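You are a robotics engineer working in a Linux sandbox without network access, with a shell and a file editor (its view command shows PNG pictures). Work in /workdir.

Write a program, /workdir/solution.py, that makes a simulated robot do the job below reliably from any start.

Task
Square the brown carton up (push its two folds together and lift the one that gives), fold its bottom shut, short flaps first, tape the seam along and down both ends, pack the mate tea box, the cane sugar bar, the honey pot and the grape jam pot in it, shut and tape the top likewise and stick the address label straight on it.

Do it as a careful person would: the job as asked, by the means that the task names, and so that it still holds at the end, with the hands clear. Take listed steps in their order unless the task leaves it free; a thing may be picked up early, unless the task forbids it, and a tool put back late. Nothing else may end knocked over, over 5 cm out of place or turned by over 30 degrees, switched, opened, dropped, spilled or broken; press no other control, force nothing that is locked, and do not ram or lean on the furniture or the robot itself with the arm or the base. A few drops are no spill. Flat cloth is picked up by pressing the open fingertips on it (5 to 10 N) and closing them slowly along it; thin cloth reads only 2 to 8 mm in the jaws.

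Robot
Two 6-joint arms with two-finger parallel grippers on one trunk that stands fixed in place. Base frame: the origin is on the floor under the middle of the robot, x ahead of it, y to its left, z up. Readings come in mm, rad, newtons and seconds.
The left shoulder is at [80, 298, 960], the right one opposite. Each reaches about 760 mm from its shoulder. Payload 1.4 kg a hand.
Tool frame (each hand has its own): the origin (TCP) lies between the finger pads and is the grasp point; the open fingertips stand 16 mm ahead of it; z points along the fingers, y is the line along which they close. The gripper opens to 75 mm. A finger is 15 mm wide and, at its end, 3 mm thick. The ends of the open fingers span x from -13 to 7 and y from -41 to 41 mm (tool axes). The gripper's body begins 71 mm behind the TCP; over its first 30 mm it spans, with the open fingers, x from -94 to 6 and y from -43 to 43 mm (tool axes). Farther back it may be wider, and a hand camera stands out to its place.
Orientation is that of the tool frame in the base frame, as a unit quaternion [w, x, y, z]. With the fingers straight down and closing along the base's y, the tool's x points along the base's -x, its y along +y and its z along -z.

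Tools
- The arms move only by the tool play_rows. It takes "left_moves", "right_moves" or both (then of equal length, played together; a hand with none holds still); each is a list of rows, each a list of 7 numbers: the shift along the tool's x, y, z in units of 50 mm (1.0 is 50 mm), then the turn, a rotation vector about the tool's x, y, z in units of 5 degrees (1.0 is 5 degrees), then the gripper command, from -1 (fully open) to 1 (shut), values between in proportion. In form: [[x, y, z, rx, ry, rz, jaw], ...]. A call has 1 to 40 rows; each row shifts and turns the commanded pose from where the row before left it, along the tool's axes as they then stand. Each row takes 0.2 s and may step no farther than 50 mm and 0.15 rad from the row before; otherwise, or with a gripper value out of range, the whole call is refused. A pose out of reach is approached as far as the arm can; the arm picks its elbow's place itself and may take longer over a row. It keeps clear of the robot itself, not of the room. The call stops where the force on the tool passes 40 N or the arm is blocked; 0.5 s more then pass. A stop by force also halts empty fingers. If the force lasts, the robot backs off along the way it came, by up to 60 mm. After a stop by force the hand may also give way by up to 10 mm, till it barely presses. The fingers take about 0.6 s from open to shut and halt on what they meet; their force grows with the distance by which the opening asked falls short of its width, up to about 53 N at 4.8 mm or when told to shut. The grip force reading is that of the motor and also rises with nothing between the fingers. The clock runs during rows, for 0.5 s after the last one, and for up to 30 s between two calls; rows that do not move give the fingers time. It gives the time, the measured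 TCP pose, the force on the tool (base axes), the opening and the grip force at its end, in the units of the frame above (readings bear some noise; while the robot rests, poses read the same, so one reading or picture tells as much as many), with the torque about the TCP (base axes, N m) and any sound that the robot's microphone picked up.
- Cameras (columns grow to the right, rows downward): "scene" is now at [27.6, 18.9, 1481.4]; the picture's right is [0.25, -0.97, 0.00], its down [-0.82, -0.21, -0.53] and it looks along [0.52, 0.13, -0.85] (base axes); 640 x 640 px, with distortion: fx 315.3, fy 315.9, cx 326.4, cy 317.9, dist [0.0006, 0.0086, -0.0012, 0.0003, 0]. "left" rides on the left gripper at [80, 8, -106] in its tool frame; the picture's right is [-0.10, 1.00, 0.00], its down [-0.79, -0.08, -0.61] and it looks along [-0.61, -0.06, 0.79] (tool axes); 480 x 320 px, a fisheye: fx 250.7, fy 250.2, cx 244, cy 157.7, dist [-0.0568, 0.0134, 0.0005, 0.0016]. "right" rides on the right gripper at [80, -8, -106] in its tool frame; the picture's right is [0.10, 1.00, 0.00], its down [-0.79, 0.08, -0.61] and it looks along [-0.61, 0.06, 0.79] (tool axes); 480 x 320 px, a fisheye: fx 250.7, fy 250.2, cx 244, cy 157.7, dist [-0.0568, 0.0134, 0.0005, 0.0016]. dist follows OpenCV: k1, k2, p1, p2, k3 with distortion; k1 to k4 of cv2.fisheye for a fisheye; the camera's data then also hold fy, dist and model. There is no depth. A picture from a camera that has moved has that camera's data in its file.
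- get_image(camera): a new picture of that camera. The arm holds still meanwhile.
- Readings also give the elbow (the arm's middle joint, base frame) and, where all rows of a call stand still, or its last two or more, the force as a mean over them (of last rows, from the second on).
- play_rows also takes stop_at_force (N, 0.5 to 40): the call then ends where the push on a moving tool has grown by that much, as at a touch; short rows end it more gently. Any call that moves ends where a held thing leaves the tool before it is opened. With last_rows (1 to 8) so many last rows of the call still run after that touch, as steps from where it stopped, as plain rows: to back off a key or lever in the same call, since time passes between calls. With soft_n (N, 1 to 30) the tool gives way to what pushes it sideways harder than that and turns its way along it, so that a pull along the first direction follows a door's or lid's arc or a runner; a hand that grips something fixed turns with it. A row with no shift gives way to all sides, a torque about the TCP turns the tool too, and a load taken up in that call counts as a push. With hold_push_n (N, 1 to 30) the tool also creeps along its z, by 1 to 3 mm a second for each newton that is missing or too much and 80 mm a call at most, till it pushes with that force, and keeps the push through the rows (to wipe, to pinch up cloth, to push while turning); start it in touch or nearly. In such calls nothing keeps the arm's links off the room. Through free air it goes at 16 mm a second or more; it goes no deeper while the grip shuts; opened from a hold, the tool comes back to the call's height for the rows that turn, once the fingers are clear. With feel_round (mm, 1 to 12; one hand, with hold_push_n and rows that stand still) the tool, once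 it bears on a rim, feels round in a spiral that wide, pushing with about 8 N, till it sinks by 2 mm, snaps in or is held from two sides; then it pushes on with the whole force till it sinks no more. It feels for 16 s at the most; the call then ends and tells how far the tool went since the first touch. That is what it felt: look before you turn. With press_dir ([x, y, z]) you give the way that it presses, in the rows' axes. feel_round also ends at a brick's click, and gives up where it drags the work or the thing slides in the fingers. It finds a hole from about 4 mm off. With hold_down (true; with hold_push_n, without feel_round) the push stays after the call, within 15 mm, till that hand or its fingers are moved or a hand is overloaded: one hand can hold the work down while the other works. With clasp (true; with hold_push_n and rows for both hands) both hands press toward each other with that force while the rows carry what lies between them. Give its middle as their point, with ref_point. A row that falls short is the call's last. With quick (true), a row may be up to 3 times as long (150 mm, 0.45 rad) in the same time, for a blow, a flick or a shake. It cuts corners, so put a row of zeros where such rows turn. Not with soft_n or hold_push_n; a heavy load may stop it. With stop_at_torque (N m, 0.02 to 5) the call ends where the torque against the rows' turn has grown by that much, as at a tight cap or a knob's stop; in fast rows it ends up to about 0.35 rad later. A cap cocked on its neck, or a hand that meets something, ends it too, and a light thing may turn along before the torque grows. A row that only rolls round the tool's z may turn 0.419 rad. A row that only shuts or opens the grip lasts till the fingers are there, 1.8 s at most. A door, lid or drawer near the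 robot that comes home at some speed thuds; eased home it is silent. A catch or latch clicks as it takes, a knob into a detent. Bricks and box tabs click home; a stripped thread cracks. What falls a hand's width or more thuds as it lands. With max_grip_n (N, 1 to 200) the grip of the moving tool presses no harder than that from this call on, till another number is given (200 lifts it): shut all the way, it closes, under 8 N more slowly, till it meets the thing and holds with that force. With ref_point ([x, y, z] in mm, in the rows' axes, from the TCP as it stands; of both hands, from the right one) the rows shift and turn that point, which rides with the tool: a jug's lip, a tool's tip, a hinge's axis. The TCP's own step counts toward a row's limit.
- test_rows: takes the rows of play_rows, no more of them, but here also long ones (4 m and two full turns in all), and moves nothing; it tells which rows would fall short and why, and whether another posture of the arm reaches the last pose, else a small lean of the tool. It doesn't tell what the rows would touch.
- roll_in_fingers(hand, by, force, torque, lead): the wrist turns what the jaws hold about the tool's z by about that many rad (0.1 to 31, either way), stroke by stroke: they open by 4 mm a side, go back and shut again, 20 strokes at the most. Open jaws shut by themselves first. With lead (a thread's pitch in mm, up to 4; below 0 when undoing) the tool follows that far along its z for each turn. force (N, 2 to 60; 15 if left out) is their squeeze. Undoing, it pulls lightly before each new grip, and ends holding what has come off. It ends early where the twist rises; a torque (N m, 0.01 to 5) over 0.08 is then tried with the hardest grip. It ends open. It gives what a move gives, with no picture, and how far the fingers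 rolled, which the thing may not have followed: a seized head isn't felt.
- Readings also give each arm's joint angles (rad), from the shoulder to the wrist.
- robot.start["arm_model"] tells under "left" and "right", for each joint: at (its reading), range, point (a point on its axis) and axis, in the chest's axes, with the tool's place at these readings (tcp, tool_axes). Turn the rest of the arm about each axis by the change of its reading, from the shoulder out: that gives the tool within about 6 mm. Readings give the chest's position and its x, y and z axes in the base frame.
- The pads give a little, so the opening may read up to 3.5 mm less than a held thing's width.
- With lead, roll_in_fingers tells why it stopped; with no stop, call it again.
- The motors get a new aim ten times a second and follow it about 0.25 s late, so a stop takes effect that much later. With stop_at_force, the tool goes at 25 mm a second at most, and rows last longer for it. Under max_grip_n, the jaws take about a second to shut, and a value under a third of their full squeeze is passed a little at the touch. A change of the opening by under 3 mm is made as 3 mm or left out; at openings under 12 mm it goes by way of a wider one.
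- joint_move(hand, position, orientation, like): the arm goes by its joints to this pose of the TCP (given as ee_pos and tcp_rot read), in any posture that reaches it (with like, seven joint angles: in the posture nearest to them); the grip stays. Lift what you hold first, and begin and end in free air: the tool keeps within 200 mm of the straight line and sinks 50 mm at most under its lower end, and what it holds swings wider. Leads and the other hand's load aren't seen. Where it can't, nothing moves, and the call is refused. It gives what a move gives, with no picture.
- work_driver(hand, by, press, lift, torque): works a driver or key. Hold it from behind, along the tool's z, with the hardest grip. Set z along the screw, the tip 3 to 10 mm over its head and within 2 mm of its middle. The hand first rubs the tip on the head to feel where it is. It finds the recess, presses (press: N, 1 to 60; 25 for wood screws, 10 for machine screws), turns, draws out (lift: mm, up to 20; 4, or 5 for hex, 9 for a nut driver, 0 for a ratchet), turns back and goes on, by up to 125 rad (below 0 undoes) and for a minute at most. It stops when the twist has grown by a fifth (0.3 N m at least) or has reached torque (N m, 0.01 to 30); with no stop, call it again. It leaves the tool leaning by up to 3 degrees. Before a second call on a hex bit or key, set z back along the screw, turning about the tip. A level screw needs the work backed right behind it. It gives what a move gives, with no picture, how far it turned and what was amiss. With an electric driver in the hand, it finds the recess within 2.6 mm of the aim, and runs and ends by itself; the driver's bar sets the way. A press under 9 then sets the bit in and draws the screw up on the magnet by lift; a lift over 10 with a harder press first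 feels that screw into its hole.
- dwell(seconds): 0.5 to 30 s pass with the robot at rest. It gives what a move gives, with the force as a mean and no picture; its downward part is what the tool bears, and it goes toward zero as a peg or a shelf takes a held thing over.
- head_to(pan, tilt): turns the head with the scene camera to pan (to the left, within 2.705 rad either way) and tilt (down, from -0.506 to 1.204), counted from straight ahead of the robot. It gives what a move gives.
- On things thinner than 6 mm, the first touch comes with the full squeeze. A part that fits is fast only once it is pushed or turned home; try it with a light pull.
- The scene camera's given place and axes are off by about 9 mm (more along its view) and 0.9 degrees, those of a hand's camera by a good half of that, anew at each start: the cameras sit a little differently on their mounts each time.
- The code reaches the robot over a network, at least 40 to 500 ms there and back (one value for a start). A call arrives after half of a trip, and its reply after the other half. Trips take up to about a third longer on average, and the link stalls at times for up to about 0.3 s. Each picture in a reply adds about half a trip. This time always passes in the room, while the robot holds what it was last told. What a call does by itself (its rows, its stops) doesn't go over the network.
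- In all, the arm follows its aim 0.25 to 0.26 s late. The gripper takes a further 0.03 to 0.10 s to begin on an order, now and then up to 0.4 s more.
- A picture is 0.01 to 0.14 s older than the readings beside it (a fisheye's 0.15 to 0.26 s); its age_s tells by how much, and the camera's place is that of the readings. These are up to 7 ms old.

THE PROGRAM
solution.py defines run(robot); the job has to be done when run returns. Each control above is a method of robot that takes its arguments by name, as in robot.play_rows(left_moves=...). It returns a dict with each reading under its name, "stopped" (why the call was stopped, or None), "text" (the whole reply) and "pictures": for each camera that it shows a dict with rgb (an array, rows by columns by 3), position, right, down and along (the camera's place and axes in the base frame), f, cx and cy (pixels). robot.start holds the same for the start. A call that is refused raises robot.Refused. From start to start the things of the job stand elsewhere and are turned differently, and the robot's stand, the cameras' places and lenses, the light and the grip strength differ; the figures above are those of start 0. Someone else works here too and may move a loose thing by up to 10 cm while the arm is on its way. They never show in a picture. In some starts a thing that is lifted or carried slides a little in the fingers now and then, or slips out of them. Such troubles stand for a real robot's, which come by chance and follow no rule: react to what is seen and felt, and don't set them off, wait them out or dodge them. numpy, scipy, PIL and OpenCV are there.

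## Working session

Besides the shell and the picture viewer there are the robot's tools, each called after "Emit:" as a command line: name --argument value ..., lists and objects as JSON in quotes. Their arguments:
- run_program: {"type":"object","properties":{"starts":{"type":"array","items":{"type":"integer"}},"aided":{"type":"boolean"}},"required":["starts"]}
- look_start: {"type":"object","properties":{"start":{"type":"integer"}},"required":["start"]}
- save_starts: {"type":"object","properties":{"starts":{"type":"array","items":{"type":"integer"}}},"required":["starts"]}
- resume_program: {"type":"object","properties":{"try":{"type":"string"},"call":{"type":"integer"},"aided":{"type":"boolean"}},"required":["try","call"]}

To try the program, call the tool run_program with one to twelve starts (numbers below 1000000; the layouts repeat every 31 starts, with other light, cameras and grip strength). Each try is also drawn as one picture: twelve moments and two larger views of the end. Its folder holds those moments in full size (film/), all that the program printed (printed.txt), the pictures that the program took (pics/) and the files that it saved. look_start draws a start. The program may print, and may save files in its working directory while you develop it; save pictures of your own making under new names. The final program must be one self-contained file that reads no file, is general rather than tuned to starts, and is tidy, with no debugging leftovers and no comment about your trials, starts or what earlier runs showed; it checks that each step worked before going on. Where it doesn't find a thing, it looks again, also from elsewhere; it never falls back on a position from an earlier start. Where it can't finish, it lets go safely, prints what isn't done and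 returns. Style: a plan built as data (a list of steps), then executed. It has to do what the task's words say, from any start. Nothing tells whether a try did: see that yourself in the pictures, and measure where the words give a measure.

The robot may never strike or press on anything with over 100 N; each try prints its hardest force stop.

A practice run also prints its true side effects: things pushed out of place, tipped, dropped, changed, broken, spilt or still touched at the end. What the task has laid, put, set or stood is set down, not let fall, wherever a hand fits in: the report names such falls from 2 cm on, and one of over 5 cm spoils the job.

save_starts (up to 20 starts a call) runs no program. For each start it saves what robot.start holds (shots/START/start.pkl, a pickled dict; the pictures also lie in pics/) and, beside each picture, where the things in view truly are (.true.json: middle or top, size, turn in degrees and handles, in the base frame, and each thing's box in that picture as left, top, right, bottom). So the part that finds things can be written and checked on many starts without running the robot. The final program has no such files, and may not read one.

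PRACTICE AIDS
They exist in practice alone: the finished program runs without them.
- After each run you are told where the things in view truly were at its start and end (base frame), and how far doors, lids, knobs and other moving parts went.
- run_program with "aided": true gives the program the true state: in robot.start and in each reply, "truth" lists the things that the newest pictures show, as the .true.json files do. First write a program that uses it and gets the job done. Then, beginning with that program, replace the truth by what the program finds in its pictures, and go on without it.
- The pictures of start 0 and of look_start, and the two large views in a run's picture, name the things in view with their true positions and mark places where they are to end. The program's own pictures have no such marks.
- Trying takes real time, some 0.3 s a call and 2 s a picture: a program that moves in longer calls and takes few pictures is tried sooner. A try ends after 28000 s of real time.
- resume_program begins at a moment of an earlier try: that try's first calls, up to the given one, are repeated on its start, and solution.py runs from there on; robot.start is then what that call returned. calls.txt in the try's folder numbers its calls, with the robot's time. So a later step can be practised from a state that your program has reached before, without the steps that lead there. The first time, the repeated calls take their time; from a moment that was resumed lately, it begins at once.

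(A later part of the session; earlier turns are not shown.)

```bash
cd /workdir; cat src/40_things.py src/60_plans.py
```

```text
# ---------------------------------------------------------------- the things of the job

TABLE = 740.0
LENGTH, WIDTH, HEIGHT, FLAP, CARD = 224.0, 154.0, 101.0, 75.0, 4.0
GOODS = {"tea": (95, 52, 42), "sugar": (80, 48, 36), "honey": (52, 52, 46), "jam": (52, 52, 46)}
POTS = ("honey", "jam")


def solids(name, pose):
    """The obstacles that a thing makes at this x, y and yaw."""
    axes = rot_z(pose[2])

    def at(x, y, z):
        return vec(*pose[:2], TABLE) + axes @ vec(x, y, z)

    if name in POTS:
        return [Can(at(0, 0, 23), 26, 46)]
    if name in GOODS:
        return [Box(at(0, 0, GOODS[name][2] / 2), GOODS[name], axes)]
    return {"label": [Box(at(26, 0, 37), (118, 120, 75), axes), Box(at(0, 0, 74), (114, 76, 2), axes)],
            "gun": [Can(at(0, 0, 29), 53, 58), Box(at(-121, -32, 24), (122, 24, 48), axes),
                    Box(at(-60, -30, 29), (50, 50, 58), axes), Box(at(85, -32, 28), (100, 28, 56), axes @ rot_z(-38))],
            "leaflet": [Box(at(92, 0, 120), (50, 430, 330), axes @ rot_y(30))]}[name]


class Carton:
    """The carton: its middle, its axes (x along the long walls, z through the ends) and its corner angle.

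    Flap angles count from open (0) to shut (90), for the ends +z and -z and the walls +x, -x, +y and -y."""

    def __init__(self, centre, axes, upper=(0, 0, 0, 0), lower=(0, 0, 0, 0), corner=90):
        self.centre, self.axes, self.corner = np.asarray(centre, float), axes, corner
        self.upper, self.lower = list(upper), list(lower)

    def but(self, **changes):
        return Carton(**{**vars(self), **changes})

    def folded(self, angles):
        """The same carton with the upper flaps of this dict at their angles."""
        return self.but(upper=[angles.get(index, angle) for index, angle in enumerate(self.upper)])

    def half_round(self, axis):
        """The same carton, described in axes that are turned half round their x (0) or z (2)."""
        if axis == 2:
            order = (1, 0, 3, 2)
            return Carton(self.centre, self.axes @ rot_z(180), *[[end[k] for k in order] for end in (self.upper, self.lower)], self.corner)
        order = (0, 1, 3, 2)
        return Carton(self.centre, self.axes @ rot_x(180), *[[end[k] for k in order] for end in (self.lower, self.upper)], 180 - self.corner)

    def facing(self):
        """The same carton, described so that its wall 3 is the nearer long one."""
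        return self.half_round(2) if self.axes[:, 0] @ heading(-45) < 0 else self

    def place(self, x=0.0, y=0.0, z=0.0):
        return self.centre + np.stack(np.broadcast_arrays(x, y, z), -1) @ self.axes.T

    def wall(self, index):
        """Middle, outward normal and width of a wall."""
        sign, across = (1, -1)[index % 2], self.axes @ heading(self.corner)
        if index < 2:
            return self.centre + sign * self.axes[:, 0] * LENGTH / 2, sign * np.cross(across, self.axes[:, 2]), WIDTH
        return self.centre + sign * across * WIDTH / 2, sign * self.axes[:, 1], LENGTH

    def flap(self, index, angle, end=1):
        """Middle of the hinge, direction from it to the free edge and outward normal of a flap."""
        middle, normal, _ = self.wall(index)
        up, cos, sin = self.axes[:, 2] * end, np.cos(angle * DEG), np.sin(angle * DEG)
        return middle + up * (HEIGHT / 2 - CARD * (index < 2)), up * cos - normal * sin, normal * cos + up * sin

    def boxes(self, work=(), skip=(), by=TIPS):
        """The panels as obstacles. Walls are numbered 0 to 3, upper flaps 4 to 7 and lower flaps 8 to 11."""
        parts = []
        for index in range(4):
            middle, normal, width = self.wall(index)
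            parts.append((middle, normal, self.axes[:, 2], width + CARD, HEIGHT))
        for end, angles in ((1, self.upper), (-1, self.lower)):
            for index, angle in enumerate(angles):
                hinge, along, normal = self.flap(index, angle, end)
                parts.append((hinge + along * FLAP / 2, normal, along, self.wall(index)[2] - 6, FLAP))
        return [Box(middle, (CARD, width, length), np.column_stack([normal, np.cross(along, normal), along]),
                    by * (k in work)) for k, (middle, normal, along, width, length) in enumerate(parts) if k not in skip]

    def outline(self):
        """Points along the edges of all panels."""
        along = np.linspace(-1, 1, 7)
        rim = np.array([(0, a, b) for a in along for b in (-1, 1)] + [(0, a, 0) for a in (-1, 0, 1)])
        return np.vstack([box.centre + rim * box.half @ box.axes.T for box in self.boxes()])

    def room(self, things):
        points = self.outline()
        return min(thing.distance(points).min() for thing in things)

    def rested(self, above=0.0):
        return self.but(centre=self.centre + Z * (TABLE + CARD / 2 + above - self.outline()[:, 2].min()))


def lying(front, yaw, corner):
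    """The carton on the long wall whose middle is at `front`. Its end +z is the bottom."""
    axes = rot_z(yaw) @ rot_x(90)
    return Carton(vec(*front[:2], TABLE + CARD / 2) + axes @ heading(corner) * WIDTH / 2, axes, corner=corner)


def standing(x, y, yaw, **state):
    return Carton(vec(x, y, 0), rot_z(yaw), **state).rested()


def carried(first, last, above=15.0):
    """The states of the carton as it is lifted, turned and set down again."""
    turn = to_rotvec(last.axes @ first.axes.T)
    steps = int(max(norm(turn) / (18 * DEG), norm(last.centre - first.centre) / 60, 1)) + 2
    return [first] + [first.but(centre=first.centre + (last.centre - first.centre) * part,
                                axes=from_rotvec(turn * part) @ first.axes).rested(above)
                      for part in np.linspace(0, 1, steps)] + [last]


def crosswise(carton):
    """The level direction across the carton's long walls that points to the left."""
    return carton.axes[:, 1] * np.sign(carton.axes[1, 1])


def tumbled(first, goal, spot, hanging):
    """The states of the carton as it is lifted at a spot till it hangs at this angle, and rolled down on its next side."""
    feet = np.array([point for point in goal.outline() if point[2] < TABLE + 8])
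    edge, falling, rising = feet[(feet @ np.cross(crosswise(goal), Z)).argmin()], [], []
    for angle in np.linspace(hanging, 90, int((90 - hanging) / 12) + 2):
        back = from_rotvec(crosswise(goal) * (angle - 90) * DEG)
        falling.append(goal.but(centre=edge + back @ (goal.centre - edge), axes=back @ goal.axes))
    swing = bearing(crosswise(goal)) - bearing(crosswise(first))
    for part in np.linspace(0, 1, 7):
        axes = rot_z(swing * part) @ from_rotvec(crosswise(first) * hanging * part * DEG) @ first.axes
        place = first.place(*spot) + (falling[0].place(*spot) - first.place(*spot)) * part
        rising.append(first.but(centre=place - axes @ spot, axes=axes).rested(min(14, 30 * part)))
    return rising + falling


# ---------------------------------------------------------------- ways of handling the carton

FLOOR = [Box((750, 0, TABLE - 40), (940, 1500, 80), work=TIPS)]
UNKNOWN_ROOM = [Box((750, 0, TABLE), (940, 1500, 160)), Box((900, 0, 870), (440, 1000, 280))]


def worst(paths):
    return max(path.strain for path in paths)


def effort(paths):
    return sum(path.strain + path.cost for path in paths)


def tight(gap, roomy=25):
    """The strain of a carried thing that passes another at this distance."""
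    return strain(90, gap, roomy)


def hands_for(first, second):
    """Which of two places each hand takes: the left one takes that which lies farther to the left."""
    return dict(zip(HANDS, (0, 1) if first[1] > second[1] else (1, 0)))


def pinch_station(carton, index, obstacles, tilts, places, away=0, skip=(), ways=(0.5,)):
    """The station of a hand that pinches an upper flap, or that stands `away` from it, ready to slide on."""
    tilt, roll, place, way = grid(tilts, (0, 180), places, ways)
    hinge, along, normal = carton.flap(index, carton.upper[index])
    edge = np.cross(normal, along)
    axes = np.column_stack([edge, normal, along]) @ pointing(0, tilt, 0, roll)
    return (hinge + along * 50 + edge * place[:, None] + unit(along - (along + axes[:, :, 2]) * way[:, None]) * away, axes,
            obstacles + carton.boxes(skip=skip), abs(tilt) / 200 + abs(place) / 200)


def pinch_stations(cartons, index, obstacles, tilts, places, ways=(0.5,)):
    """Stations for a hand that slides on to an upper flap, holds it through these states and slides off it."""
    return [pinch_station(carton, index, obstacles, tilts, places, away, ways=ways)
            for carton, away in [(cartons[0], 52)] + [(carton, 0) for carton in cartons] + [(cartons[-1], 52)]]


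SQUARING = (2, 2, 2, 24, 45, 62, 76, 90, 106, 85, 65, 50)


def squaring_paths(flat, obstacles):
    """The left hand stops the first fold while the right one lifts the second and pushes it over."""
    along, yaw = flat.axes[:, 0], bearing(flat.axes[:, 0])
    front = flat.wall(3)[0] - along * 8
    states = [lying(front, yaw, corner) for corner in np.maximum(SQUARING, flat.corner)]
    lean, roll, more = grid(range(-45, 46, 15), (90, 270), (-20, -10, 0, 10))
    dislike = abs(lean) / 100 + abs(more) / 20
    options = []
    for offset in (0, -30, 30):
        stations = {hand: [] for hand in HANDS}
        for step, carton in enumerate(states):
            gap, high = {0: (20, 75), 1: (20, 0), len(states) - 1: (22, 12)}.get(step, (0, 0))
            aside, lower = carton.axes[:, 2] * offset + Z * high, 14 * min(1, carton.corner / 90) ** 2
            first = front - along * (LENGTH / 2 + 3 + 1.5 * high * (step > 0)) + aside
            second = carton.wall(0)[0] + carton.axes @ heading(carton.corner) * (WIDTH / 2 - lower) + aside + Z
            second += along * (gap + max(0, lower * np.cos(carton.corner * DEG)))
            panels = lying(front, yaw, min(carton.corner, 85)).boxes(work=range(12), by=FINGERS)
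            stations["left"].append((first, pointing(yaw, 34 + more, lean, roll), FLOOR + obstacles + panels, dislike))
            stations["right"].append((second, pointing(yaw + 180, 30 - carton.corner / 12 + more, lean, roll),
                                      FLOOR + obstacles + carton.boxes(work=range(12), by=FINGERS), dislike))
        paths = {"left": Path("left", stations["left"], roomy=14, rigid=True)}
        paths["right"] = Path("right", [(point, axes, near + [paths["left"].balls(2)], dislike)
                                        for point, axes, near, dislike in stations["right"]], roomy=14)
        options.append((effort(paths.values()) + abs(offset) / 100, paths))
    return *min(options, key=lambda option: option[0]), states


def carrying_path(tube, goal, obstacles, flaps, above):
    """One hand pinches one of these flaps and carries the carton to its goal."""
    states = carried(tube, goal.but(corner=tube.corner), above)
    options = []
    for index in flaps:
        places = range(-90, 91, 30) if index > 1 else (-50, -25, 0, 25, 50)
        stations = pinch_stations(states, index, FLOOR + obstacles, range(-90, 91, 10), places, (0.45, 0.95))
        options += [Path(hand, stations, 36, rigid=True, roomy=14) for hand in HANDS]
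    path = min(options, key=lambda option: effort([option]))
    return effort([path]) + tight(min(carton.room(obstacles) for carton in states[2:]) + 3), path, states


def facing_flaps(carton, pair):
    """The short (0) or long (1) flap that each hand works on."""
    return {hand: 2 * pair + k for hand, k in hands_for(carton.wall(2 * pair)[0], carton.wall(2 * pair + 1)[0]).items()}


def shaping_paths(states, obstacles):
    """Each hand pinches a short flap, and together they take the carton through these states."""
    flaps = facing_flaps(states[-1], 0)
    stations = {hand: pinch_stations(states, flaps[hand], FLOOR + obstacles, range(-60, 61, 15), (-48, -24, 0, 24, 48))
                for hand in HANDS}
    paths = pair_paths(stations, opening=36, rigid=True, roomy=16)
    return effort(paths.values()) + tight(min(carton.room(obstacles) for carton in states[1:]) + 3), paths, states


def clasping_paths(first, goal, obstacles):
    """Both hands press the pad of one finger on a long wall near its end, and swing the carton on to its end."""
    spot = vec(87 * goal.axes[2, 0], 0, -16)
    states, stations = tumbled(first, goal, spot, 68), {}
    slant, swing, roll, part = grid((40, 47, 54), range(-90, 1, 10), (90, 270), (0.7, 0.85, 1))
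    stops = [(first, 35), (first, 12)] + [(state, 0) for state in states] + [(goal, 12), (goal, 35)]
    for hand, index in facing_flaps(goal, 1).items():
        stations[hand] = []
        for carton, gap in stops:
            middle, normal, _ = carton.wall(index)
            turn = crosswise(carton) * (swing + part * min(np.arccos(min(1, -carton.axes[2, 2])) / DEG, 68))[:, None]
            axes = from_rotvec(turn * DEG) @ pointing(bearing(-normal), slant, 0, roll)
            inward = axes[:, :, 1] * -np.sign(axes[:, :, 1] @ normal)[:, None]
            point = middle + carton.axes @ spot + normal * (CARD / 2 + gap) + inward * FULL_OPENING / 2
            stations[hand].append((point, axes, FLOOR + obstacles + carton.boxes(work=[index], by=8), abs(slant - 50) / 30 + (1 - part) * 3))
    paths = pair_paths(stations, opening=FULL_OPENING, rigid=True, roomy=14, stride=50)
    return effort(paths.values()) + tight(min(carton.room(obstacles) for carton in states[1:]) + 3), paths, states


def quarter_turned(carton, x, y, yaw):
    """The carton at this place after a quarter turn that takes its upper side away from the robot."""
    across = crosswise(carton)
    return carton.but(centre=vec(x, y, 0), axes=rot_z(yaw + 90 - bearing(across)) @ from_rotvec(across * 90 * DEG) @ carton.axes).rested()


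def upending_plan(carton, things):
    goals = [quarter_turned(carton, *place) for place in zip(*grid(range(520, 561, 20), range(-80, 81, 20), range(-40, 1, 10)))]
    goals.sort(key=lambda goal: tight(goal.room(things), 70) + norm((goal.centre - carton.centre)[:2]) / 200
               + norm(crosswise(goal) - crosswise(carton)))
    return cheapest((clasping_paths(carton, goal, things) for goal in goals), 3, 10)


def righting_path(first, goal, obstacles):
    """One hand pinches the uppermost flap of the carton that stands on its end, and rolls it on to its bottom."""
    index = int(first.axes[2, 0] < 0)
    states = tumbled(first, goal, (first.flap(index, 0)[0] - first.centre) @ first.axes, 36)
    states = [state.folded({index: np.interp(state.axes[2, 2], (0, 0.6, 0.9), (0, -20, 0))}) for state in states]
    stations = pinch_stations(states, index, FLOOR + obstacles, range(-90, 91, 10), (-50, -25, 0, 25, 50), (0.45, 0.95))
    path = min((Path(hand, stations, 36, rigid=True, roomy=14) for hand in HANDS), key=lambda option: effort([option]))
    return effort([path]) + tight(min(carton.room(obstacles) for carton in states[1:]) + 3), path, states


def righting_plan(carton, things):
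    goals = [quarter_turned(carton, *place) for place in zip(*grid(range(480, 541, 20), range(-100, 61, 20), range(-65, -24, 10)))]
    goals.sort(key=lambda goal: tight(goal.room(things), 70) + norm(goal.centre[:2] - vec(480, -20)) / 200
               + crosswise(goal)[1] / 2)
    return cheapest((righting_path(carton, goal, things) for goal in goals), 3, 20)


def slid(first, last):
    """The states of the standing carton as it slides from one place to another."""
    yaw, swing = bearing(first.axes[:, 0]), wrap(bearing(last.axes[:, 0]) - bearing(first.axes[:, 0]), 180)
    steps = int(max(abs(swing) / 18, norm(last.centre - first.centre) / 60, abs(last.corner - first.corner) / 22)) + 2
    return [first.but(centre=first.centre + (last.centre - first.centre) * vec(part, part, 0), axes=rot_z(yaw + swing * part),
                      corner=first.corner + (last.corner - first.corner) * part) for part in np.linspace(0, 1, steps)[1:]]


def short_flap_paths(carton, obstacles):
    """Both hands push the short flaps in, each with the pad of its outer finger, as far as the goods let them."""
    flaps, stations, deepest = facing_flaps(carton, 0), {}, 135 if max(carton.lower) < 80 else 124
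    first = min(carton.upper[:2])
    stops = [(first, 100, 14), (first, 58, 12), *[(angle, 58, 2) for angle in np.linspace(first + 15, deepest, 9)],
             (90, 58, 2), (55, 58, 12), (55, 58, 50)]
    tilt, lean, roll = grid(range(-30, 41, 10), range(-30, 31, 10), (90, 270))
    for hand, index in flaps.items():
        inward = -carton.wall(index)[1]
        axes = pointing(bearing(inward), tilt, lean, roll)
        aside = axes[:, :, 1] * np.sign(axes[:, :, 1] @ inward)[:, None] * 22 + carton.wall(3)[1] * 22
        stations[hand] = []
        for angle, out, gap in stops:
            now = carton.folded({0: angle, 1: angle})
            hinge, along, normal = now.flap(index, angle)
            stations[hand].append((hinge + along * out + normal * gap + aside, axes, obstacles + now.boxes(skip=[4 + index]),
                                   (lean / 20) ** 2 * 0.2 + ((tilt - angle / 4) / 20) ** 2 * 0.3))
    paths = pair_paths(stations, opening=44, roomy=25)
    for hand, path in paths.items():
        path.pushing = np.array([loaded(hand, q, -carton.flap(flaps[hand], angle)[2] * (1.5 + angle / 55) * (gap < 5))
                                 for q, (angle, _, gap) in zip(path.q, stops)])
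    return effort(paths.values()), paths


FIRST_FLAP = (0, 0, 15, 30, 42, 50, 60, 68)
SECOND_FLAP = ((0, 30, 0), (0, 8, 0), (3, 0, 4), (12, 0, 7), (25, 0, 7), (40, 0, 6), (55, 0, 6), (70, 0, 6), (85, 0, 6),
               (92, 0, 7))


def long_flap_paths(carton, obstacles):
    """One hand turns the first long flap while the other keeps both short ones down and then pushes the second."""
    turner, helper, first, second = "left", "right", 2, 3
    away, level = carton.wall(second)[1], carton.folded({0: 90, 1: 90})
    lean, swing = grid((0, -8, -16), (-10, 0, 10))
    axes = pointing(bearing(-carton.axes[:, 0]) + swing, 46, lean, 180)
    point = carton.place(-63, -swing, HEIGHT / 2 - 10)
    bridge = Path(helper, [(point + away * aside + Z * high, axes, obstacles, abs(lean + 8) / 30 + abs(swing) / 15)
                           for aside, high in ((0, 110), (0, 35), (0, 0), (20, 0), (30, 110))], 10, rigid=True)
    stations = []
    for step, angle in enumerate(FIRST_FLAP, -1):
        near = [bridge.balls(3)] if step < 4 else []
        near += [level.folded({second: a}).boxes()[4 + second] for a in (20, 40, 60, 80)] * (step == 4)
        now = level.folded({first: angle, second: 90 * (step > 4)})
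        stations.append(pinch_station(now, first, obstacles + near, range(50, 81, 5), (-95, -85), 52 * (step < 0), [4 + first]))
    turn = Path(turner, stations, 6, rigid=True, roomy=10)
    tilt, lean, roll, place = grid((30, 45, 60), range(-45, 46, 15), range(0, 360, 45), range(-60, 61, 30))
    axes, stations = pointing(bearing(-away), tilt, lean, roll), []
    for angle, gap, _ in SECOND_FLAP:
        now = level.folded({first: 50, second: angle})
        hinge, along, normal = now.flap(second, angle)
        point = hinge + along * 62 + normal * (2 + gap) + carton.axes[:, 0] * place[:, None]
        stations.append((touching(point, normal, axes), axes, obstacles + [turn.balls(5)] + now.boxes(work=[4 + second]),
                         (lean / 30) ** 2 * 0.2 + ((tilt - 45) / 20) ** 2 * 0.3 + abs(place) / 200))
    push = Path(helper, stations, 0, rigid=True, roomy=10)
    return effort([bridge, turn, push]), bridge, turn, push


def cheapest(options, good, tries=99):
    """The first plan that costs no more than `good`, else the best of those tried."""
    best = None
    for _, plan in zip(range(tries), options):
        best = plan if best is None or plan[0] < best[0] else best
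        if best[0] <= good:
            break
    return best


def sound(plan, what):
    if plan[0] > 20:
        raise Trouble(f"there is no room or reach to {what}")
    return plan[1:]


def closing_places(things, lower, near):
    """Places where the flaps can be folded, the roomiest and nearest first."""
    places = [standing(x, y, yaw, lower=[lower] * 4) for x, y, yaw in
              zip(*grid(range(420, 501, 20), range(-70, 111, 30), (-64, -72)))]
    return sorted(places, key=lambda place: tight(place.room(things), 70) + norm((place.centre - near)[:2]) / 400
                  + norm(place.centre[:2] - vec(460, -10)) / 200)


def standing_plan(tube, things):
    """Stands the lying tube bottom up, if possible where its flaps can be folded."""
    goals = closing_places(things, 0, tube.centre)[:12:3] + [standing(*tube.centre[:2], bearing(tube.axes[:, 0]))]
    return cheapest((carrying_path(tube, goal, things, [2], 15) for goal in goals), 3)


def dragging_plan(tube, things):
    """Drags the lying tube round until the left hand can stand it up."""
    places = [tube.but(centre=vec(x, y, tube.centre[2]), axes=rot_z(bearing(vec(x, y, 0) - arm_base("left")) - by) @ rot_x(90))
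              for x, y, by in zip(*grid(range(450, 601, 30), range(-150, 61, 30), (14, 24)))]
    places.sort(key=lambda place: tight(place.room(things), 50) + norm(place.centre - tube.centre) / 150
                + norm(place.axes - tube.axes).sum() / 3)

    def plan(place):
        cost, *rest = carrying_path(tube, place, things, [0, 1], 2)
        return (cost + (cost < 20 and standing_plan(place, things)[0] / 2), *rest)

    return cheapest(map(plan, places), 4, 14)
```

```bash
cd /workdir; cat src/20_arm.py src/30_motion.py
```

```text
# ---------------------------------------------------------------- arm model

HANDS = ("left", "right")
SIDE = {"left": 1, "right": -1}
OTHER = {"left": "right", "right": "left"}
UPPER_ARM, FOREARM, FOREARM_BEND, WRIST_LINK = 264.0, np.hypot(245, 60), np.arctan2(60, 245), 74.0
WRIST_TO_TCP = vec(44, 0, 166.3)
JOINT_LOW = vec(-2.58, -1.535, 0.035, -1.535, -1.535, -2.059)
JOINT_HIGH = vec(2.58, 2.059, 3.054, 1.535, 1.535, 2.059)
STIFFNESS = vec(80, 80, 80, 10, 10, 10)
FRICTION = vec(0.5, 0.8, 0.8, 0.1, 0.08, 0.08)
TIP = vec(-3, 0, 16)
FULL_OPENING = 75.0
TRUNK = [Box((0, 0, 724), (348, 888, 312)), Box((0, 0, 1200), (70, 70, 700)),
         Balls(np.array([(46.0, -300, 953), (46, 300, 953)]), vec(85, 85))]

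FINGER_BALLS = np.array([(x, y, z, r) for xs, y, z, r in (
    ((-9, 3), 2, 12, 3.5), ((-17, -8, 1), 4, -4, 6), ((-27, -15, -2), 7, -25, 9), ((-40, -22, -7), 13, -52, 14))
    for x in xs], float)
PALM_BALLS = np.array([(x, y, -82, 14) for x in (-80, -55, -30, -8) for y in (-31, 0, 31)] + [
    (-44, 0, -110, 30), (-44, 0, -140, 30), (-44, 0, -170, 32), (0, 0, -131, 10), (20, 0, -128, 10), (40, 0, -125, 10),
    (60, 0, -122, 10), (90, 0, -116, 20)], float)
TIPS, FINGERS = 4, 2 * len(FINGER_BALLS)


# The joints truly stand off their readings by OFFSET, and each arm's base by SHIFT; set_offset gives both.
OFFSET = {hand: np.zeros(6) for hand in HANDS}
SHIFT = {hand: np.zeros(3) for hand in HANDS}
HOME = vec(0, 25, 85, 70, 0, 0) * DEG


def set_offset(hand, offset):
    """The arm is mounted so that its offsets do not move the tool in the home posture."""
    OFFSET[hand], SHIFT[hand] = offset, forward(hand, HOME)[0] - forward(hand, HOME + offset)[0]


def misreading(hand, q):
    """How far the joints are from their readings, with what the links bend more than in the home posture."""
    def levers(q):
        (shoulder, elbow, wrist, centre), (base, _, _, axes) = links(hand, q)
        return (centre + axes @ vec(10, 0, 66) - np.array([shoulder, elbow, wrist])) @ base[:, 0]

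    return OFFSET[hand] + np.r_[0, (levers(q) - levers(HOME)) * vec(3, -2, 6) * DEG / 1000, 0, 0]


def arm_base(hand):
    return vec(60, 300 * SIDE[hand], 960) + SHIFT[hand]


def links(hand, q):
    """Shoulder, elbow, wrist and wrist centre, and the frames after joints 1, 4, 5 and 6."""
    q = np.asarray(q, float) / DEG
    base = rot_z(q[..., 0])
    shoulder = arm_base(hand) + base @ vec(20, 0, 0)
    elbow = shoulder + base @ rot_y(q[..., 1]) @ vec(0, 0, UPPER_ARM)
    fore = base @ rot_y(q[..., 1] + q[..., 2] - 90)
    wrist = elbow + fore @ vec(245, 0, 60)
    pitched = fore @ rot_y(q[..., 3])
    centre = wrist + pitched @ vec(WRIST_LINK, 0, 0)
    yawed = pitched @ rot_z(q[..., 4])
    return (shoulder, elbow, wrist, centre), (base, pitched, yawed, yawed @ rot_x(q[..., 5]) @ rot_y(90))


def forward(hand, q):
    points, frames = links(hand, q)
    return points[3] + frames[3] @ WRIST_TO_TCP, frames[3]


def place_of(hand, q, at=TIP):
    point, axes = forward(hand, q)
    return point + axes @ at


def inverse(hand, point, axes, at=TIP):
    """Joint angles that bring the tool's point `at` to a pose, and their margin to the limits (degrees)."""
    c = point - axes @ (WRIST_TO_TCP + at) - arm_base(hand)
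    q0 = np.arctan2(c[..., 1], c[..., 0])
    m = rot_z(-q0 / DEG) @ axes @ rot_y(-90)
    q4 = np.arcsin(np.clip(m[..., 1, 0], -1, 1))
    pitch = np.arctan2(-m[..., 2, 0], m[..., 0, 0])
    rest = rot_z(-q4 / DEG) @ rot_y(-pitch / DEG) @ m
    q5 = np.arctan2(rest[..., 2, 1], rest[..., 1, 1])
    out = np.hypot(c[..., 0], c[..., 1]) - 20 - WRIST_LINK * np.cos(pitch)
    up = c[..., 2] + WRIST_LINK * np.sin(pitch)
    span = np.hypot(out, up)
    bend = np.arccos(np.clip((span ** 2 - UPPER_ARM ** 2 - FOREARM ** 2) / (2 * UPPER_ARM * FOREARM), -1, 1))
    q1 = np.arctan2(out, up) - np.arctan2(FOREARM * np.sin(bend), UPPER_ARM + FOREARM * np.cos(bend))
    q2 = bend + FOREARM_BEND
    q = np.stack([q0, q1, q2, pitch - q1 - q2 + np.pi / 2, q4, q5], -1)
    return q, np.minimum(joint_margin(q - OFFSET[hand]), (UPPER_ARM + FOREARM - 4 - span) * 0.6)


def nearest(hand, point, axes, at=TIP):
    """As inverse, but the attitude gives way where the wrist is at its limits."""
    for _ in range(8):
        q = within_reach(hand, inverse(hand, point, axes, at)[0], 3)
        axes = forward(hand, q)[1]
    return q


def within_reach(hand, q, margin=1.5):
    low, high = JOINT_LOW + (vec(0, 0, 23, 0, 0, 0) + margin) * DEG, JOINT_HIGH - margin * DEG
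    return np.clip(q, low + OFFSET[hand], high + OFFSET[hand])


def backed(hand, q, by):
    point, axes = forward(hand, q)
    return nearest(hand, point + axes @ TIP + by, axes)


def touching(point, normal, axes):
    """Where the middle of the shut fingertips is when they touch a face at this point."""
    return point + normal * (np.abs(normal @ axes) @ vec(8, 2.5, 0))[..., None]


def joint_margin(q):
    return np.minimum(q - JOINT_LOW, JOINT_HIGH - q).min(-1) / DEG


def jacobian(hand, q, point):
    """Speed (m/rad) of a point that rides with the tool, above the tool's rate of turn."""
    (shoulder, elbow, wrist, centre), (base, pitched, yawed, _) = links(hand, q)
    origins = np.array([arm_base(hand), shoulder, elbow, wrist, centre, centre])
    axes = np.array([Z, base[:, 1], base[:, 1], base[:, 1], pitched[:, 2], yawed[:, 0]])
    return np.vstack([np.cross(axes, point - origins).T / 1000, axes.T])


def loaded(hand, q, force, at=TIP):
    """The joint command under which the soft arm stands at q and pushes with this force."""
    point, axes = forward(hand, q)
    return q + jacobian(hand, q, point + axes @ at)[:3].T @ force / STIFFNESS


def body(hand, q, opening, extra=None):
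    """Centres and radii of spheres that fill the fingers, the hand, what it holds and the arm."""
    fingers = np.repeat(FINGER_BALLS, 2, axis=0)
    fingers[:, 1] = (fingers[:, 1] + opening / 2) * np.tile([1, -1], len(FINGER_BALLS))
    tool = np.vstack([fingers, PALM_BALLS] + ([] if extra is None else [extra]))
    (shoulder, elbow, wrist, centre), (_, pitched, _, axes) = links(hand, q)
    riding = centre[..., None, :] + (tool[:, :3] + WRIST_TO_TCP) @ np.swapaxes(axes, -1, -2)
    arm = [centre + 45 * pitched[..., 2], centre + pitched @ vec(5, 0, 76), wrist + 25 * pitched[..., 2], wrist]
    arm += [wrist + (elbow - wrist) * t for t in (0.25, 0.5, 0.75, 1)]
    arm += [elbow + (shoulder - elbow) * t for t in (0.25, 0.5)]
    return np.concatenate([riding, np.stack(arm, -2)], -2), np.r_[tool[:, 3], 34, 34, 36, 38, 40, 42, 45, 50, 50, 50]


def clearance(hand, q, opening, obstacles, extra=None):
    centres, radii = body(hand, q, opening, extra)
    least = np.full(centres.shape[:-2], 200.0)
    for obstacle in obstacles:
        gap = obstacle.distance(centres) - radii
        least = np.minimum(least, gap[..., obstacle.work:].min(-1))
    for part in TRUNK:
        least = np.minimum(least, (part.distance(centres) - radii)[..., :-2].min(-1))
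    return least


def strain(margin, gap, roomy=22):
    """How poor a posture is: 0 with ample room, 1 with little, over 20 out of reach or in collision."""
    return (np.maximum(0, 1 - margin / 14) ** 2 * 2 + 40 * (margin < 2.5) + 10 * np.maximum(0, -margin)
            + np.maximum(0, 1 - gap / roomy) ** 2 * 3 + 20 * (gap < 0))


class Path:
    """The easiest joint path through stations of (points, attitudes to choose from, obstacles, dislike).

    A rigid path makes the same choice at every station. Its strain is that of its worst posture."""

    def __init__(self, hand, stations, opening=0, at=TIP, extra=None, stride=35, roomy=22, rigid=False):
        self.hand, self.opening, self.extra = hand, opening, extra
        solved = [inverse(hand, point, axes.reshape(-1, 3, 3), at) for point, axes, _, _ in stations]
        least = np.min([margin for _, margin in solved], axis=0) if rigid else None
        layers = []
        for (q, margin), (_, _, obstacles, dislike) in zip(solved, stations):
            reach = least if rigid else margin
            keep = np.flatnonzero(reach >= min(2.5, reach.max()))
            cost = strain(margin[keep], clearance(hand, q[keep], opening, obstacles, extra), roomy)
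            layers.append((q[keep], keep, cost, cost + (dislike + np.zeros(len(q)))[keep]))
        total, back = layers[0][3], []
        for (before, *_), (q, _, _, cost) in zip(layers, layers[1:]):
            if rigid:
                back.append(np.arange(len(q)))
                total = total + cost + 30 * (np.abs(q - before).max(-1) > stride * DEG)
            else:
                jump = np.abs(q[:, None] - before[None]).max(-1) / DEG / stride
                through = total + jump ** 2 + 30 * (jump > 1)
                back.append(through.argmin(1))
                total = through.min(1) + cost
        picks = [int(total.argmin())]
        for step in back[::-1]:
            picks.insert(0, step[picks[0]])
        self.q = np.array([layer[0][i] for layer, i in zip(layers, picks)])
        self.picks = [int(layer[1][i]) for layer, i in zip(layers, picks)]
        self.cost = total.min() / len(layers)
        self.strain = max(layer[2][i] for layer, i in zip(layers, picks))
        self.strain += 30 * (np.abs(np.diff(self.q, axis=0)) > stride * DEG).any()

    def balls(self, index):
        centres, radii = body(self.hand, self.q[index], self.opening, self.extra)
        return Balls(centres, radii + 6)


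def pair_paths(stations, **options):
    """Paths for both hands through their stations that also keep the arms apart."""
    def beside(hand, other):
        return Path(hand, [(point, axes, obstacles + [other.balls(i)], dislike) for i, (point, axes, obstacles, dislike)
                           in enumerate(stations[hand])], **options)

    pairs = []
    for first in HANDS:
        second = beside(OTHER[first], Path(first, stations[first], **options))
        pairs.append({first: beside(first, second), OTHER[first]: second})
        pairs[-1][OTHER[first]] = beside(OTHER[first], pairs[-1][first])
    return min(pairs, key=lambda pair: sum(path.strain + path.cost for path in pair.values()))


# ---------------------------------------------------------------- motion


class Trouble(Exception):
    """A step did not work."""


class Arms:
    """Moves the two arms along paths of true joint angles, and keeps the aims that the motors were last given."""

    def __init__(self, robot):
        self.robot, self.reply = robot, robot.start
        self.aim = {hand: self.read(hand) for hand in HANDS}
        self.asked = {hand: min(self.opening(hand), FULL_OPENING) for hand in HANDS}
        self.load = {hand: None for hand in HANDS}
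        self.adrift = {hand: False for hand in HANDS}

    def call(self, name, **arguments):
        reply = getattr(self.robot, name)(**arguments)
        if "left_ee_pos" in reply:
            self.reply = reply
        return reply

    def read(self, hand):
        w, x, y, z = self.reply[hand + "_tcp_rot"]
        axes = Rotation.from_quat([x, y, z, w]).as_matrix()
        return inverse(hand, self.reply[hand + "_ee_pos"] + SHIFT[hand], axes, at=0)[0]

    def pose(self, hand):
        return forward(hand, self.joints(hand))

    def tip(self, hand, at=TIP):
        point, axes = self.pose(hand)
        return point + axes @ at

    def opening(self, hand):
        return self.reply[hand + "_gripper_width"]

    def joints(self, hand):
        return self.read(hand) + misreading(hand, self.read(hand))

    def aimed(self, hand):
        return self.aim[hand] + misreading(hand, self.aim[hand])

    def balls(self, hand, q=None):
        q = self.joints(hand) if q is None else q
        return Balls(*body(hand, q, self.opening(hand), self.extra(hand)))

    def extra(self, hand):
        return self.load[hand] and self.load[hand].balls

    def bearing_load(self, hand, q):
        load = self.load[hand]
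        return q if load is None else loaded(hand, q, Z * load.weight, load.centre)

    def push(self, hand, at=TIP):
        """The force that the tool puts on its work, from how far the soft joints lag their aim."""
        q = self.joints(hand)
        torque = STIFFNESS * (self.aimed(hand) - self.bearing_load(hand, q))
        lever = jacobian(hand, q, self.tip(hand, at))[:3].T
        return np.linalg.lstsq(lever / FRICTION[:, None], torque / FRICTION, rcond=None)[0]

    def play(self, paths, pace=30, **options):
        """Plays joint paths of equal length, at most `pace` mm a row."""
        paths = {hand: np.vstack([self.aim[hand]] + [within_reach(hand, self.bearing_load(hand, q)) - misreading(hand, q)
                                                     for q in np.atleast_2d(path)]) for hand, path in paths.items()}
        counts = np.max([rows_needed(hand, path, pace) for hand, path in paths.items()], axis=0)
        aims = {hand: np.vstack([np.linspace(a, b, n + 1)[1:] for a, b, n in zip(path, path[1:], counts)])
                for hand, path in paths.items()}
        for first in range(0, counts.sum(), 40):
            part = {hand: aims[hand][first:first + 40] for hand in aims}
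            reply = self.call("play_rows", **{hand + "_moves": self.rows(hand, part[hand]) for hand in part}, **options)
            short = any(hand + " hand out of reach, approached as far as the arm can" in reply for hand in part)
            if reply["stopped"] or short:
                for hand in part:
                    self.aim[hand] = self.read(hand)
                    self.adrift[hand] |= short and not reply["stopped"]
                raise Trouble("an arm was stopped on its way")

    def anchor(self, hand):
        """After rows that fell short the robot's aim is unknown; a joint move in free air sets it anew."""
        self.aim[hand], self.adrift[hand] = self.read(hand), False
        self.call("joint_move", hand=hand, position=list(self.reply[hand + "_ee_pos"]),
                  orientation=list(self.reply[hand + "_tcp_rot"]), like=list(self.reply[hand + "_joint angles"]))

    def rows(self, hand, aims):
        rows = []
        for aim in aims:
            (last_point, last_axes), (point, axes) = forward(hand, self.aim[hand]), forward(hand, aim)
            rows.append([*(last_axes.T @ (point - last_point) / 50).tolist(),
                         *(to_rotvec(last_axes.T @ axes) / (5 * DEG)).tolist(),
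                         float(1 - 2 * self.asked[hand] / FULL_OPENING)])
            self.aim[hand] = aim
        return rows

    def grip(self, opening, *hands, **options):
        self.asked.update(dict.fromkeys(hands, opening))
        self.call("play_rows", **{hand + "_moves": self.rows(hand, [self.aim[hand]] * 4) for hand in hands}, **options)

    def settle(self, goals, within=1.5, at=TIP):
        """Friction leaves a soft arm off its aim; this aims beyond until the point `at` is where the postures put it."""
        for _ in range(4):
            ways = {hand: place_of(hand, q, at) - self.tip(hand, at) for hand, q in goals.items()}
            if max(map(norm, ways.values())) < within:
                break
            self.play({hand: self.unloaded(hand, self.aimed(hand)) + np.clip(q - self.joints(hand), -0.04, 0.04) * 0.8
                       for hand, q in goals.items()}, 8)

    def unloaded(self, hand, q):
        return 2 * q - self.bearing_load(hand, q)

    def relax(self, *hands):
        self.play({hand: self.joints(hand) for hand in hands}, pace=12)

    def shift(self, ways, pace=15):
        """Moves the fingertips of each hand straight from where they are."""
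        parts = np.linspace(0, 1, int(max(map(norm, ways.values())) / 20) + 2)[1:]
        self.play({hand: [backed(hand, self.joints(hand), by * part) for part in parts] for hand, by in ways.items()}, pace)

    def travel(self, hand, goal, obstacles, opening=None, pace=45):
        """Takes one arm through free air to a posture, round the obstacles and the other arm."""
        if opening is not None:
            self.asked[hand] = opening
        if self.adrift[hand]:
            self.anchor(hand)
        obstacles = obstacles + [self.balls(OTHER[hand])]
        widest = max(self.asked[hand], self.opening(hand))
        self.play({hand: route(hand, self.joints(hand), goal, widest, obstacles, self.extra(hand))}, pace)

    def park(self, hand, obstacles):
        if np.abs(self.aimed(hand) - parked(hand)).max() > 0.1:
            self.travel(hand, parked(hand), obstacles)

    def begin(self, starts, obstacles, opening=None):
        """Brings the hands to these postures; an arm that is in the way, or has no posture, is parked first."""
        def room(hand):
            return clearance(hand, starts[hand], FULL_OPENING, [self.balls(OTHER[hand])], self.extra(hand))

        hands = sorted(starts, key=room, reverse=True)
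        if len(hands) == 1 or room(hands[0]) < 30:
            self.park(OTHER[hands[0]], obstacles)
        for hand in hands:
            self.travel(hand, starts[hand], obstacles, opening)


def rows_needed(hand, path, pace):
    points, axes = forward(hand, np.linspace(path[:-1], path[1:], 9))
    shift = 8 * norm(np.diff(points, axis=0)).max(0)
    turn = 8 * norm(np.diff(axes, axis=0).reshape(8, -1, 9)).max(0) / np.sqrt(2)
    sweep = np.abs(np.diff(path, axis=0)).max(1)
    return np.ceil(np.maximum(shift / pace, np.maximum(turn, sweep) / min(0.12, pace * 0.004)) + 1e-6).astype(int)


def parked(hand):
    return inverse(hand, vec(260, 440 * SIDE[hand], 1030), pointing(35 * SIDE[hand], 15))[0]


def route(hand, start, goal, opening, obstacles, extra):
    """The cheapest chain of straight joint moves; the links between candidates are checked only when needed."""
    nodes = [start, goal]
    for end in (start, goal):
        point, axes = forward(hand, end)
        inward = unit((arm_base(hand) - point) * vec(1, 1, 0))
        for away in (Z, -axes[:, 2], unit(Z + inward), unit(Z - axes[:, 2])):
            for far in (60, 130, 220):
                nodes.append(within_reach(hand, inverse(hand, point + away * far, axes, at=0)[0]))
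    random = np.random.default_rng(0)
    between = start + (goal - start) * random.uniform(0, 1, (60, 1))
    nodes += list(within_reach(hand, between + random.normal(vec(0, -0.5, 0, 0, 0, 0), 0.4, (60, 6))))
    nodes = np.array(nodes)
    gaps = clearance(hand, nodes, opening, obstacles, extra)
    usable = gaps > 15
    usable[:2] = True
    nodes, ends = nodes[usable], gaps[:2]
    length = norm((nodes[:, None] - nodes[None]) * vec(450, 450, 350, 200, 200, 120))
    cost, known = length + 30, np.eye(len(nodes), dtype=bool)
    for _ in range(300):
        before = dijkstra(cost, indices=0, return_predecessors=True)[1]
        chain = [1]
        while chain[0]:
            chain.insert(0, before[chain[0]])
        fresh = [(a, b) for a, b in zip(chain, chain[1:]) if not known[a, b]]
        if not fresh:
            break
        for a, b in fresh:
            q = np.linspace(nodes[a], nodes[b], int(length[a, b] / 16) + 3)
            wanted = np.full(len(q), 30.0)
            for end, gap in zip((start, goal), ends):
                wanted = np.minimum(wanted, gap - 1 + 0.15 * norm(forward(hand, q)[0] - forward(hand, end)[0]))
            lack = np.maximum(0, wanted - clearance(hand, q, opening, obstacles, extra))
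            cost[a, b] = cost[b, a] = length[a, b] + 30 + lack.max() ** 2 * 4 + lack.sum() * 3
            known[a, b] = known[b, a] = True
    return nodes[chain[1:]]
```

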